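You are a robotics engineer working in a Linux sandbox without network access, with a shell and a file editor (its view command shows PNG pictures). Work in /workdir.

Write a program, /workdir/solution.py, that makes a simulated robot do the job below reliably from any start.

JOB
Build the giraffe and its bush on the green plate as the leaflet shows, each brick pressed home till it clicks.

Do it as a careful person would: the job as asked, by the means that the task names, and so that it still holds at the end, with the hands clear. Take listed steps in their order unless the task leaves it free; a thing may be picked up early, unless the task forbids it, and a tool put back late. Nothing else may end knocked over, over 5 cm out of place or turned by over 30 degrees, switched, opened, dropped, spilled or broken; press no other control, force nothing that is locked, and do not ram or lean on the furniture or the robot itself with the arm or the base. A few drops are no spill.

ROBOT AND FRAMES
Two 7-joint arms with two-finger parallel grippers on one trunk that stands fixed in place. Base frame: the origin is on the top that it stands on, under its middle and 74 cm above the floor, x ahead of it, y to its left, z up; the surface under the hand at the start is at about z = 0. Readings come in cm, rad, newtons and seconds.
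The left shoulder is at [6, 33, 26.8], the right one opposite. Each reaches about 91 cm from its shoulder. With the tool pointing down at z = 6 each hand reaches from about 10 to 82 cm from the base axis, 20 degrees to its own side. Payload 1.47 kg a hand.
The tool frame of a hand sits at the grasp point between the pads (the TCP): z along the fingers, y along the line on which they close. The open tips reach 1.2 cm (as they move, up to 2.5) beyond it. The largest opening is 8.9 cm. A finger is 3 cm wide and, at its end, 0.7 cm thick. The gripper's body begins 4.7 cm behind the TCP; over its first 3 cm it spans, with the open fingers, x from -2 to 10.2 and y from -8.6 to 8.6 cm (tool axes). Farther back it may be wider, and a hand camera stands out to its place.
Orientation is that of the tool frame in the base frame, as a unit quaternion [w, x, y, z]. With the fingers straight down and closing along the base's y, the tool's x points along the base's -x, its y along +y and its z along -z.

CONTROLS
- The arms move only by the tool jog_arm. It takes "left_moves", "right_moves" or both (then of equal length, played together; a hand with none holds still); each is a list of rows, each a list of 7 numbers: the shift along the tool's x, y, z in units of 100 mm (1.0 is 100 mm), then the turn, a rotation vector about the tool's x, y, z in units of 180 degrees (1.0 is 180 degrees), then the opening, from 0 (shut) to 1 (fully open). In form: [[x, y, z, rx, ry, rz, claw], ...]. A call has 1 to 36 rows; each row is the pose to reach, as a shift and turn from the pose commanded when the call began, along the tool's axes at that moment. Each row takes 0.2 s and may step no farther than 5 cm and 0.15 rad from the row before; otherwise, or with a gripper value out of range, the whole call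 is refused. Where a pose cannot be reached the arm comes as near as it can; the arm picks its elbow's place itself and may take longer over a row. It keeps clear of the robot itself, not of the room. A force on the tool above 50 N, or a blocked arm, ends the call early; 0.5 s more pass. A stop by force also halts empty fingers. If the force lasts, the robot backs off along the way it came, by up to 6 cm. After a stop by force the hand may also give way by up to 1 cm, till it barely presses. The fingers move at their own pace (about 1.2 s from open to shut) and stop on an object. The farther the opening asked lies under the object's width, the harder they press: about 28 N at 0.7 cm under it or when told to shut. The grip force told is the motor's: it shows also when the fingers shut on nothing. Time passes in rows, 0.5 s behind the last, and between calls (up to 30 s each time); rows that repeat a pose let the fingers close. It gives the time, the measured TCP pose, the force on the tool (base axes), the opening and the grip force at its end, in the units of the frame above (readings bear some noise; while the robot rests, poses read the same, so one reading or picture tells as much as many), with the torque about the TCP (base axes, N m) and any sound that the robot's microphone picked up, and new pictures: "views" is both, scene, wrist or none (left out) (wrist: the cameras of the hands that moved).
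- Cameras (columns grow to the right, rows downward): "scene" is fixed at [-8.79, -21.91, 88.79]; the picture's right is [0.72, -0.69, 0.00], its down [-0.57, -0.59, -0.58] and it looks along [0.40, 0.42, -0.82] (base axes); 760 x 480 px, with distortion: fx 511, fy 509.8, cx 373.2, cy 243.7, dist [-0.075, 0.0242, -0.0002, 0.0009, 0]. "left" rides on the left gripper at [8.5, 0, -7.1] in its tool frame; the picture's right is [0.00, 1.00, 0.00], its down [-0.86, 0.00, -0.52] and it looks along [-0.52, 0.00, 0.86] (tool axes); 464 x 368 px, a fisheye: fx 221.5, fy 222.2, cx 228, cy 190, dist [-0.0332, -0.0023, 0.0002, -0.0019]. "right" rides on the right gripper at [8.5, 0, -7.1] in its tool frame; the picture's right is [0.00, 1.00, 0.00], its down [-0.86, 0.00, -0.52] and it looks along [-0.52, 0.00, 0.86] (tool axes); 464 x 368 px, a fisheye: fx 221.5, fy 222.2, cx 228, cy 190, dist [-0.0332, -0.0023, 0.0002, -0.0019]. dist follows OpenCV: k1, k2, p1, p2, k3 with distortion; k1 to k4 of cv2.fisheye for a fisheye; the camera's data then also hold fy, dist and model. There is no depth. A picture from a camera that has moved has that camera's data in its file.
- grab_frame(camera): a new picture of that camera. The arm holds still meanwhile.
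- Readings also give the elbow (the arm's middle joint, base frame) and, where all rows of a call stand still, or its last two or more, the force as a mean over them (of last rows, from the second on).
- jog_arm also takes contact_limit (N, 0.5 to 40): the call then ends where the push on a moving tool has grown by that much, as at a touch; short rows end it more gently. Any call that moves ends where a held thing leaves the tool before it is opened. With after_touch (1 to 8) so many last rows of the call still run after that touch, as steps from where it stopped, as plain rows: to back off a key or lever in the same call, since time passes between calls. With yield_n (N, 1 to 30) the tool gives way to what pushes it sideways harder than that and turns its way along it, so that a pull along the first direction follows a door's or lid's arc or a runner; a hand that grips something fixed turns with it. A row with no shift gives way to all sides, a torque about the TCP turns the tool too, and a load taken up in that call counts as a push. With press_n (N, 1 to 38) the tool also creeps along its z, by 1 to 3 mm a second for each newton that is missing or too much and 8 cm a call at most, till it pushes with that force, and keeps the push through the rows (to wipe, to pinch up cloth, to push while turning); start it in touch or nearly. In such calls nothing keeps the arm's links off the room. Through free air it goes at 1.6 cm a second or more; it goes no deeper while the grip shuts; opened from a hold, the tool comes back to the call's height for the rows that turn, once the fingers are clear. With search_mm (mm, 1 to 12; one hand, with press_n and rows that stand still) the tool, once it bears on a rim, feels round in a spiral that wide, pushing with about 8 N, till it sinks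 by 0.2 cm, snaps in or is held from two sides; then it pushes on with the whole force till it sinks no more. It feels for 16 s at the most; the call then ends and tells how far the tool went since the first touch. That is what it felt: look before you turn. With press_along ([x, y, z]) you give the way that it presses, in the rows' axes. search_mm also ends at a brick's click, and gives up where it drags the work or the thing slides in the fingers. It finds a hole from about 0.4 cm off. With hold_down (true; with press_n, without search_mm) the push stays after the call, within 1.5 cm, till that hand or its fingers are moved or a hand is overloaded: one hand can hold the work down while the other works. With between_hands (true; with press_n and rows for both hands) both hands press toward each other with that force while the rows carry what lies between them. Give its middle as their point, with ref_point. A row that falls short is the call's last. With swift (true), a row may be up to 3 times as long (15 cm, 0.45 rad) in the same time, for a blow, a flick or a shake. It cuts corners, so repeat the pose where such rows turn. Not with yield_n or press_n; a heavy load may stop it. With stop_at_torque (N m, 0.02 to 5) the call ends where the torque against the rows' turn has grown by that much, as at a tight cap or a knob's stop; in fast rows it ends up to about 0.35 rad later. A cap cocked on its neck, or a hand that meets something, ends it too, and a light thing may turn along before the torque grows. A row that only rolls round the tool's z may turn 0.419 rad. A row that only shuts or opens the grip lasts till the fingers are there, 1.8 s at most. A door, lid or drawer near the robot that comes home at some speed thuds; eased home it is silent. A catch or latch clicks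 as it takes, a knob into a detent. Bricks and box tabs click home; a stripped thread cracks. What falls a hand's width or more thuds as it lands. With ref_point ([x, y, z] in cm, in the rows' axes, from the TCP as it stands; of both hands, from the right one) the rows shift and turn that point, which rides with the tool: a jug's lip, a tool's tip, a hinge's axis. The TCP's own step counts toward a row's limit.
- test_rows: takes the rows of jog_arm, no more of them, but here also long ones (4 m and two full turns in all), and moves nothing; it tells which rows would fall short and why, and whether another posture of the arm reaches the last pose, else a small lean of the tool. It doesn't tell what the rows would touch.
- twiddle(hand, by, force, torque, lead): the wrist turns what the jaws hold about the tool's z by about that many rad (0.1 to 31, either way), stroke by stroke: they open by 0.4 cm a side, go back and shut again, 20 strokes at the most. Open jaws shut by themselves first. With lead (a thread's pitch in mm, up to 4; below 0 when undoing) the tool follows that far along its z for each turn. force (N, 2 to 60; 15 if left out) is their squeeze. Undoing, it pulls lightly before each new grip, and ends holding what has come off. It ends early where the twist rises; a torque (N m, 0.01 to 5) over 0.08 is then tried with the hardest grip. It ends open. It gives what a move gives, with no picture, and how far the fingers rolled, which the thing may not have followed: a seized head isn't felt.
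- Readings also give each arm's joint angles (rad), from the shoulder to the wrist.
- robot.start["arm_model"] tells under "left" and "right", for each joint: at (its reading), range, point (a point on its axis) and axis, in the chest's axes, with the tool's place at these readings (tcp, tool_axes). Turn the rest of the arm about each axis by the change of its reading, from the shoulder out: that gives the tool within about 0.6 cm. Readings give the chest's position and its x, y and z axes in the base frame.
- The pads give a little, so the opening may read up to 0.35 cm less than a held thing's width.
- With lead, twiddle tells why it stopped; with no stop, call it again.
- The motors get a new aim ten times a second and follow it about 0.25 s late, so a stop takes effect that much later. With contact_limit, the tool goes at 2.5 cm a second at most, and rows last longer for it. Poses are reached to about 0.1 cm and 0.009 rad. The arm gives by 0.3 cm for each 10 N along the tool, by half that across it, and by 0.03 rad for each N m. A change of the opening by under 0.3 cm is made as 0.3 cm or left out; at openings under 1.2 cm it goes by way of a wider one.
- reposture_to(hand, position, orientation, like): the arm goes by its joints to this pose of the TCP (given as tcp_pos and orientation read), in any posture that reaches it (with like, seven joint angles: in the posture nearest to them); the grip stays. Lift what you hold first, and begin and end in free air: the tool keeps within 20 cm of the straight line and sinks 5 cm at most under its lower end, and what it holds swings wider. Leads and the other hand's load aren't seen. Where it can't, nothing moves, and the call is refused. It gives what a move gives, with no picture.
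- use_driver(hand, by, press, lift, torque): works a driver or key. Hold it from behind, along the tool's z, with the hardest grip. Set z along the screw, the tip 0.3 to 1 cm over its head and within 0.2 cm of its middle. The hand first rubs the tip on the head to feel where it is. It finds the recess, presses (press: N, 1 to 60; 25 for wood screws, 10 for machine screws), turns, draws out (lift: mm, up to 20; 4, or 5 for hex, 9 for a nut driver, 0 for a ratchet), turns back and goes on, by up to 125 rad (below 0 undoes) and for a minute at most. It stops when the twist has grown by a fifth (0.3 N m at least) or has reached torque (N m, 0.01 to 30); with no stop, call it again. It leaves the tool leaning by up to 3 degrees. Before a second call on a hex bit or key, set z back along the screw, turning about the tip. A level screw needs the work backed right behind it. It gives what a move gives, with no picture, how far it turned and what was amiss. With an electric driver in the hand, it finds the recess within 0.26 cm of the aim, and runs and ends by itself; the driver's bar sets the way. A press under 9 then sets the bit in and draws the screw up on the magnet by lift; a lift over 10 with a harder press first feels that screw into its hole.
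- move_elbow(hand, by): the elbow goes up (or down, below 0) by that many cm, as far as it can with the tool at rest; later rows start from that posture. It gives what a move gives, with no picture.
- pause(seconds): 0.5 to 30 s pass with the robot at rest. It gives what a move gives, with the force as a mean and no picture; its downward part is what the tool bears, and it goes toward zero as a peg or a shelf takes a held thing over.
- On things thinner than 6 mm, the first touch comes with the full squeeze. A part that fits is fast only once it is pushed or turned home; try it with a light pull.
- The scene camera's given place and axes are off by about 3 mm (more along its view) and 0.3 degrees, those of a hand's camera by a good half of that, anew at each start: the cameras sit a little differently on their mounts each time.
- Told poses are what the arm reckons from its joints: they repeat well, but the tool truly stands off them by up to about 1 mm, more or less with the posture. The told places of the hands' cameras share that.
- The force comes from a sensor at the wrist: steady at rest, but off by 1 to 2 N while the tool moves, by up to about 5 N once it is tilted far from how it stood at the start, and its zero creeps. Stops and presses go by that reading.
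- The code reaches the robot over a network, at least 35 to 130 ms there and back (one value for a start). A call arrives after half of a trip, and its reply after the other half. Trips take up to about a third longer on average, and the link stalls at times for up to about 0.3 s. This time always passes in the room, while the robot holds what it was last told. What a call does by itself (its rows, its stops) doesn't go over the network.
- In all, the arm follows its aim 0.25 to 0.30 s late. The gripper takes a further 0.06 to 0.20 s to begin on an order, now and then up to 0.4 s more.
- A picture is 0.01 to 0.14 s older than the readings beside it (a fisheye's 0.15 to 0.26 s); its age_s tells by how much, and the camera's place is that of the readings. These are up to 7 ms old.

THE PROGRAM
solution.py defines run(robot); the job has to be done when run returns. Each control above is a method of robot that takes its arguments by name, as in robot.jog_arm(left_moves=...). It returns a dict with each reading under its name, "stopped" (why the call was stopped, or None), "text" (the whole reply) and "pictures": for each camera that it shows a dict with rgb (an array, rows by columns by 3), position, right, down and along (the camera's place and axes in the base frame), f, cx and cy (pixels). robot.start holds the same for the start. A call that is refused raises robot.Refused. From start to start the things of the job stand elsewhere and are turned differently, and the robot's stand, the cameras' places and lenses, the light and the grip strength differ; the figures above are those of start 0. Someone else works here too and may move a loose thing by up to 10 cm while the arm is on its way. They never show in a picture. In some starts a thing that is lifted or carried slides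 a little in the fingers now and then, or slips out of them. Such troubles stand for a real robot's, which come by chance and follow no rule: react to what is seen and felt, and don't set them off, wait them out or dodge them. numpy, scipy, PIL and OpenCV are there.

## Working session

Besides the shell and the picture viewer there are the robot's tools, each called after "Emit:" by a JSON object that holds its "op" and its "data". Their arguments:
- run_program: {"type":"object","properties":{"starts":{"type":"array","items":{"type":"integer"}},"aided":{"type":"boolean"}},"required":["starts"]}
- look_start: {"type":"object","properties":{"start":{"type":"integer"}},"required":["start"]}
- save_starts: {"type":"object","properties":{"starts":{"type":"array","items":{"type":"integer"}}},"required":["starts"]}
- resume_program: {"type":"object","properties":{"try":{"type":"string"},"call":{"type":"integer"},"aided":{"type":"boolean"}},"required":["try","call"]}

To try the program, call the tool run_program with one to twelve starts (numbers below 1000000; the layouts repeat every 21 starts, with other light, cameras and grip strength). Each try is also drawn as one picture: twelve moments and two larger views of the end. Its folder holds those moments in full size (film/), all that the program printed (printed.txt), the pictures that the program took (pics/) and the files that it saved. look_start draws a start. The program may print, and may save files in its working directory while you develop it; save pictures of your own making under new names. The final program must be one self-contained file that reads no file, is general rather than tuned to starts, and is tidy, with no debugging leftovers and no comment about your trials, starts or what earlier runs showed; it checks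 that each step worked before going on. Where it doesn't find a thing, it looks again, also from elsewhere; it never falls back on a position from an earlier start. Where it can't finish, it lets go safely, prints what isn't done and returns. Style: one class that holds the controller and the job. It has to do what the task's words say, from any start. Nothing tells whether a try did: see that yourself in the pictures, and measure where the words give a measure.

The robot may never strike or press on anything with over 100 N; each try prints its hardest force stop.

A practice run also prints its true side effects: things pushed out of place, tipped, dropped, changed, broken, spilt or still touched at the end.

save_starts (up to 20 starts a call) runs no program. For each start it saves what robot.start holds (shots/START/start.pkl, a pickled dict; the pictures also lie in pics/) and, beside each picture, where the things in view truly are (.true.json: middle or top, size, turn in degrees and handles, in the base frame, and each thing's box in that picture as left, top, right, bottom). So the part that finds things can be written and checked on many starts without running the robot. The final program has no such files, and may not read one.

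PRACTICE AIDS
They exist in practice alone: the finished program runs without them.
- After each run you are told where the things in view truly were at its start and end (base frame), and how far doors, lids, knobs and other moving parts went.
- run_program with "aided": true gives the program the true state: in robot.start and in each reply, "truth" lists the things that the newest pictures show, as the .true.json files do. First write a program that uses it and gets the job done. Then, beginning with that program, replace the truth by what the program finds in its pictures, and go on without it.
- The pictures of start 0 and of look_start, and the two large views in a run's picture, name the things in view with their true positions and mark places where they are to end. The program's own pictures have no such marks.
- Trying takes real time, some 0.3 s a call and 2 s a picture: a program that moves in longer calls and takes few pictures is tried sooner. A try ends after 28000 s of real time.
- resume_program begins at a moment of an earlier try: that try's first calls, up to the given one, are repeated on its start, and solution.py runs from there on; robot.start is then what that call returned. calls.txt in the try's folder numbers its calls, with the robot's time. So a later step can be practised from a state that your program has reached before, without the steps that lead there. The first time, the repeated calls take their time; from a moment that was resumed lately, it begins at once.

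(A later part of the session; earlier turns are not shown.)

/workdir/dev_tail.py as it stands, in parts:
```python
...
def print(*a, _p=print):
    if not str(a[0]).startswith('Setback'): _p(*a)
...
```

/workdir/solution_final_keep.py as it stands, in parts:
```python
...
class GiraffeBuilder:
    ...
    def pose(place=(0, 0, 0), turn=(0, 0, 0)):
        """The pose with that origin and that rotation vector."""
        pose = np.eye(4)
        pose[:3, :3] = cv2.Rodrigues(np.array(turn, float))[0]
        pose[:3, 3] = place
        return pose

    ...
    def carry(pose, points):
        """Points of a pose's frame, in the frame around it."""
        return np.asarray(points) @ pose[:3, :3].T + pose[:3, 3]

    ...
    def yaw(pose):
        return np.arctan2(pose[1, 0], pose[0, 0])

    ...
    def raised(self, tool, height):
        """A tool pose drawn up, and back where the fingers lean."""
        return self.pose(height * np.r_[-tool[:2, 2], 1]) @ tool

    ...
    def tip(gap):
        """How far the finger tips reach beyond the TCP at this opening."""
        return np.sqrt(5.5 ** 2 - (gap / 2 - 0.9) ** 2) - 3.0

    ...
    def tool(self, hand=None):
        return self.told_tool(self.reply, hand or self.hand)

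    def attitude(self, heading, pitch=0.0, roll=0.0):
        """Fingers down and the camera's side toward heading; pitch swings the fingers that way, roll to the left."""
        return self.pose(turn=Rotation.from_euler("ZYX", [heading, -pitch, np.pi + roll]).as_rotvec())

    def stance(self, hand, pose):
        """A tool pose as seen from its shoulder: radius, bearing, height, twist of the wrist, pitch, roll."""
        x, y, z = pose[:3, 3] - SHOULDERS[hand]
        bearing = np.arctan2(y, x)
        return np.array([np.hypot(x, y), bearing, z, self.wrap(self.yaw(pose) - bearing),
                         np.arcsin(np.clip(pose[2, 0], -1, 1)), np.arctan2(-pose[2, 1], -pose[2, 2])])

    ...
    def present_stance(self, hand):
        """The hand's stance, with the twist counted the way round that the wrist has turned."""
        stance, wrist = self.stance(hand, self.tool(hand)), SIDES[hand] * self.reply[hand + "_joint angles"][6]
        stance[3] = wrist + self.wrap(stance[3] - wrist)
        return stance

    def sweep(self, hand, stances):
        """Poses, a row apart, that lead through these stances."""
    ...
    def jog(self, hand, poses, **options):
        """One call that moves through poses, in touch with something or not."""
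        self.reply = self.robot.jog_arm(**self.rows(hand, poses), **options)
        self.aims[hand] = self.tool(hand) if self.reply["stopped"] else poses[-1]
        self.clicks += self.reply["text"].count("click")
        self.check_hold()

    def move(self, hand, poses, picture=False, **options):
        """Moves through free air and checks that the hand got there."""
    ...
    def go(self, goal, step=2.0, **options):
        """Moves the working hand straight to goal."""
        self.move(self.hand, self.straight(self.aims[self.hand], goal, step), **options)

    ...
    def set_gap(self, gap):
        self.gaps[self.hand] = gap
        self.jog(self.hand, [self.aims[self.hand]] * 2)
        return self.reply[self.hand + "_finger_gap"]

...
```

Emit:
{"op": "resume_program", "data": {"try": "043_start1004", "call": 600, "aided": true}}

```text
start 1004: the program ran to its end; ended at 849 s after 1 calls; force stops 0; side effects: none; picture: runs/047_start1004/film.png
truly, at the start (base frame, cm): green base plate middle [21.3, 20.0, 0.5], turned -164.0 degrees; brown two-by-two brick middle [11.7, 40.4, 1.2], turned -41.0 degrees; brown two-by-two brick middle [23.2, 45.9, 1.2], turned -89.0 degrees; light green round brick middle [23.0, 31.8, 1.2], turned -120.0 degrees; yellow two-by-two brick middle [31.8, 34.5, 1.2], turned -1.0 degrees; yellow two-by-two brick middle [38.4, 48.9, 1.2], turned 159.0 degrees; yellow two-by-six brick middle [22.5, 5.8, 1.2], turned 54.0 degrees; yellow two-by-two sloped brick middle [38.3, 37.8, 1.2], turned -173.0 degrees; orange two-by-two brick middle [29.5, 50.4, 1.2], turned -177.0 degrees; yellow two-by-two brick middle [19.1, 51.3, 1.2], turned -90.0 degrees; yellow two-by-two sloped brick middle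 [15.9, 33.6, 1.2], turned -43.0 degrees; orange two-by-two brick middle [22.9, 39.6, 1.2], turned 114.0 degrees; yellow two-by-two brick middle [24.0, 53.8, 1.2], turned -86.0 degrees; orange two-by-two brick middle [12.6, 51.6, 1.2], turned -45.0 degrees; yellow two-by-three sloped brick middle [26.7, -6.2, 1.2], turned 66.0 degrees; brown round brick middle [28.5, 39.7, 1.2], turned 165.0 degrees
truly, at the end (base frame, cm): green base plate middle [28.2, 20.1, 0.5], turned -164.0 degrees; brown two-by-two brick middle [30.8, 22.6, 1.8], turned -74.0 degrees; brown two-by-two brick middle [24.6, 20.8, 1.8], turned -164.0 degrees; light green round brick middle [29.1, 17.1, 1.8], turned -164.0 degrees; yellow two-by-two brick middle [24.6, 20.8, 3.7], turned -74.0 degrees; yellow two-by-two brick middle [30.8, 22.6, 3.7], turned 106.0 degrees; yellow two-by-six brick middle [27.7, 21.7, 5.7], turned -164.0 degrees; yellow two-by-two sloped brick middle [24.6, 20.8, 7.6], turned -164.0 degrees; orange two-by-two brick middle [27.7, 21.7, 7.6], turned 106.0 degrees; yellow two-by-two brick middle [30.8, 22.6, 11.4], turned -164.0 degrees; yellow two-by-two sloped brick middle [27.7, 21.7, 9.5], turned -164.0 degrees; orange two-by-two brick middle [30.8, 22.6, 13.3], turned 106.0 degrees; yellow two-by-two brick middle [30.8, 22.6, 7.6], turned -74.0 degrees; orange two-by-two brick middle [30.8, 22.6, 9.5], turned -164.0 degrees; yellow two-by-three brick middle [31.5, 22.8, 15.3], turned -164.0 degrees; yellow two-by-three sloped brick middle [31.5, 22.9, 17.2], turned 16.0 degrees
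start has truth: True 16
frame lists 16
{'name': 'yellow two-by-three sloped brick', 'centre': [31.5, 22.9, 17.2], 'size': [4.8, 3.2, 2.3], 'yaw': 16.0, 'tilt': 0, 'foot_top_z': [16.0, 18.4]}
```

```bash
cd /workdir && cp solution_final_keep.py solution.py && md5sum solution.py runs/043_start1011/solution.py
```

```text
4b5c270c45d8a54410a2ea13e7700cf4  solution.py
4b5c270c45d8a54410a2ea13e7700cf4  runs/043_start1011/solution.py
```

```bash
cd /workdir && cp solution_final_keep.py solution.py && cat >> solution.py <<'E'


def run(robot):
    B = GiraffeBuilder(robot)
    head = next(t for t in robot.start["truth"] if t["name"] == "yellow two-by-three sloped brick")
    frame = B.pose([*head["centre"][:2], 0], [0, 0, np.radians(head["yaw"])])
    hand = B.hand = "left"
    B.gaps[hand] = B.reply["left_finger_gap"]
    B.go(B.raised(B.tool(), 2.0))
    heading = min((B.yaw(frame) + k * np.pi for k in (0, 1)),
                  key=lambda h: abs(B.stance(hand, B.pose(frame[:3, 3]) @ B.attitude(h))[3] - 0.3 * B.present_stance(hand)[3]))
    B.set_gap(0)
    for side in (-0.9, 0.9):
        level = B.pose(B.carry(frame, [-1.6, side, 20.28 + B.tip(0)])) @ B.attitude(heading)
        B.move(hand, B.sweep(hand, [B.present_stance(hand), B.stance(hand, B.raised(level, 3))]))
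        B.go(B.raised(level, 0.8), 0.5)
        rest = B.reply["left_force"][2]
        for h in np.arange(0.5, -0.5, -0.06):
            B.jog(hand, [B.raised(level, h)])
            if B.reply["left_force"][2] - rest > 1.0:
                break
        print("horn", side, "top at %.2f" % (B.tool()[2, 3] - B.tip(0)), "force %.1f" % (B.reply["left_force"][2] - rest), "clicks", B.clicks)
        B.go(B.raised(level, 3))
E
```

```text
(no output)
```

Emit:
{"op": "resume_program", "data": {"try": "043_start1004", "call": 600, "aided": true}}

```text
start 1004: the program ran to its end; ended at 877 s after 29 calls; force stops 0; side effects: none; picture: runs/048_start1004/film.png
truly, at the start (base frame, cm): green base plate middle [21.3, 20.0, 0.5], turned -164.0 degrees; brown two-by-two brick middle [11.7, 40.4, 1.2], turned -41.0 degrees; brown two-by-two brick middle [23.2, 45.9, 1.2], turned -89.0 degrees; light green round brick middle [23.0, 31.8, 1.2], turned -120.0 degrees; yellow two-by-two brick middle [31.8, 34.5, 1.2], turned -1.0 degrees; yellow two-by-two brick middle [38.4, 48.9, 1.2], turned 159.0 degrees; yellow two-by-six brick middle [22.5, 5.8, 1.2], turned 54.0 degrees; yellow two-by-two sloped brick middle [38.3, 37.8, 1.2], turned -173.0 degrees; orange two-by-two brick middle [29.5, 50.4, 1.2], turned -177.0 degrees; yellow two-by-two brick middle [19.1, 51.3, 1.2], turned -90.0 degrees; yellow two-by-two sloped brick middle [15.9, 33.6, 1.2], turned -43.0 degrees; orange two-by-two brick middle [22.9, 39.6, 1.2], turned 114.0 degrees; yellow two-by-two brick middle [24.0, 53.8, 1.2], turned -86.0 degrees; orange two-by-two brick middle [12.6, 51.6, 1.2], turned -45.0 degrees; yellow two-by-three sloped brick middle [26.7, -6.2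, 1.2], turned 66.0 degrees; brown round brick middle [28.5, 39.7, 1.2], turned 165.0 degrees
truly, at the end (base frame, cm): green base plate middle [28.1, 20.1, 0.5], turned -164.0 degrees; brown two-by-two brick middle [30.8, 22.6, 1.8], turned -74.0 degrees; brown two-by-two brick middle [24.6, 20.8, 1.8], turned -164.0 degrees; light green round brick middle [29.0, 17.1, 1.8], turned -164.0 degrees; yellow two-by-two brick middle [24.6, 20.8, 3.7], turned -74.0 degrees; yellow two-by-two brick middle [30.8, 22.6, 3.7], turned 106.0 degrees; yellow two-by-six brick middle [27.7, 21.7, 5.7], turned -164.0 degrees; yellow two-by-two sloped brick middle [24.6, 20.8, 7.6], turned -163.0 degrees; orange two-by-two brick middle [27.7, 21.7, 7.6], turned 106.0 degrees; yellow two-by-two brick middle [30.7, 22.6, 11.4], turned -164.0 degrees; yellow two-by-two sloped brick middle [27.7, 21.7, 9.5], turned -164.0 degrees; orange two-by-two brick middle [30.7, 22.6, 13.3], turned 106.0 degrees; yellow two-by-two brick middle [30.8, 22.6, 7.6], turned -74.0 degrees; orange two-by-two brick middle [30.7, 22.6, 9.5], turned -164.0 degrees; yellow two-by-three brick middle [31.5, 22.9, 15.3], turned -164.0 degrees; yellow two-by-three sloped brick middle [31.5, 22.9, 17.2], turned 16.0 degrees
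horn -0.9 top at 20.29 force 1.1 clicks 0
horn 0.9 top at 20.28 force 1.8 clicks 0
```

Emit:
{"op": "resume_program", "data": {"try": "043_start1008", "call": 484, "aided": true}}

```text
start 1008: the program ran to its end; ended at 746 s after 29 calls; force stops 0; side effects: none; picture: runs/049_start1008/film.png
truly, at the start (base frame, cm): green base plate middle [26.1, 19.9, 0.5], turned 152.0 degrees; brown two-by-two brick middle [16.4, 32.9, 1.2], turned -40.0 degrees; brown two-by-two brick middle [28.5, 46.0, 1.2], turned -93.0 degrees; light green round brick middle [29.9, 33.8, 1.2], turned 169.0 degrees; yellow two-by-two brick middle [39.1, 31.9, 1.2], turned -3.0 degrees; yellow two-by-two brick middle [42.2, 50.7, 1.2], turned 166.0 degrees; yellow two-by-six brick middle [19.1, -7.5, 1.2], turned -89.0 degrees; yellow two-by-two sloped brick middle [41.8, 43.5, 1.2], turned -170.0 degrees; orange two-by-two brick middle [36.4, 48.8, 1.2], turned 171.0 degrees; yellow two-by-two brick middle [22.5, 46.0, 1.2], turned -88.0 degrees; yellow two-by-two sloped brick middle [16.8, 44.8, 1.2], turned 144.0 degrees; orange two-by-two brick middle [30.0, 39.0, 1.2], turned -91.0 degrees; yellow two-by-two brick middle [30.2, 54.4, 1.2], turned 101.0 degrees; orange two-by-two brick middle [14.6, 53.4, 1.2], turned 12.0 degrees; yellow two-by-three brick middle [14.9, 5.8, 1.2], turned -21.0 degrees; yellow two-by-three sloped brick middle [28.3, 2.1, 1.2], turned -2.0 degrees
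truly, at the end (base frame, cm): green base plate middle [26.8, 20.6, 0.5], turned 144.0 degrees; brown two-by-two brick middle [30.3, 20.0, 1.8], turned -126.0 degrees; brown two-by-two brick middle [25.1, 23.7, 1.8], turned -126.0 degrees; light green round brick middle [24.9, 18.0, 1.8], turned 55.0 degrees; yellow two-by-two brick middle [30.3, 20.0, 7.6], turned 55.0 degrees; yellow two-by-two brick middle [30.3, 20.0, 3.7], turned 145.0 degrees; yellow two-by-six brick middle [27.7, 21.9, 5.7], turned -35.0 degrees; yellow two-by-two sloped brick middle [25.1, 23.7, 7.6], turned 145.0 degrees; orange two-by-two brick middle [30.3, 20.0, 9.5], turned 55.0 degrees; yellow two-by-two brick middle [30.3, 20.0, 11.4], turned -125.0 degrees; yellow two-by-two sloped brick middle [27.7, 21.9, 9.5], turned 145.0 degrees; orange two-by-two brick middle [27.7, 21.9, 7.6], turned -125.0 degrees; yellow two-by-two brick middle [25.1, 23.7, 3.7], turned 55.0 degrees; orange two-by-two brick middle [30.3, 20.0, 13.3], turned -125.0 degrees; yellow two-by-three brick middle [30.9, 19.5, 15.3], turned -35.0 degrees; yellow two-by-three sloped brick middle [30.9, 19.5, 17.2], turned -35.0 degrees
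horn -0.9 top at 20.26 force 2.7 clicks 0
horn 0.9 top at 20.27 force 1.3 clicks 0
```

```bash
cd /workdir && cp solution_final_keep.py solution.py && md5sum solution.py runs/043_start1011/solution.py && tail -4 solution.py
```

```text
4b5c270c45d8a54410a2ea13e7700cf4  solution.py
4b5c270c45d8a54410a2ea13e7700cf4  runs/043_start1011/solution.py


def run(robot):
    GiraffeBuilder(robot).run()
```

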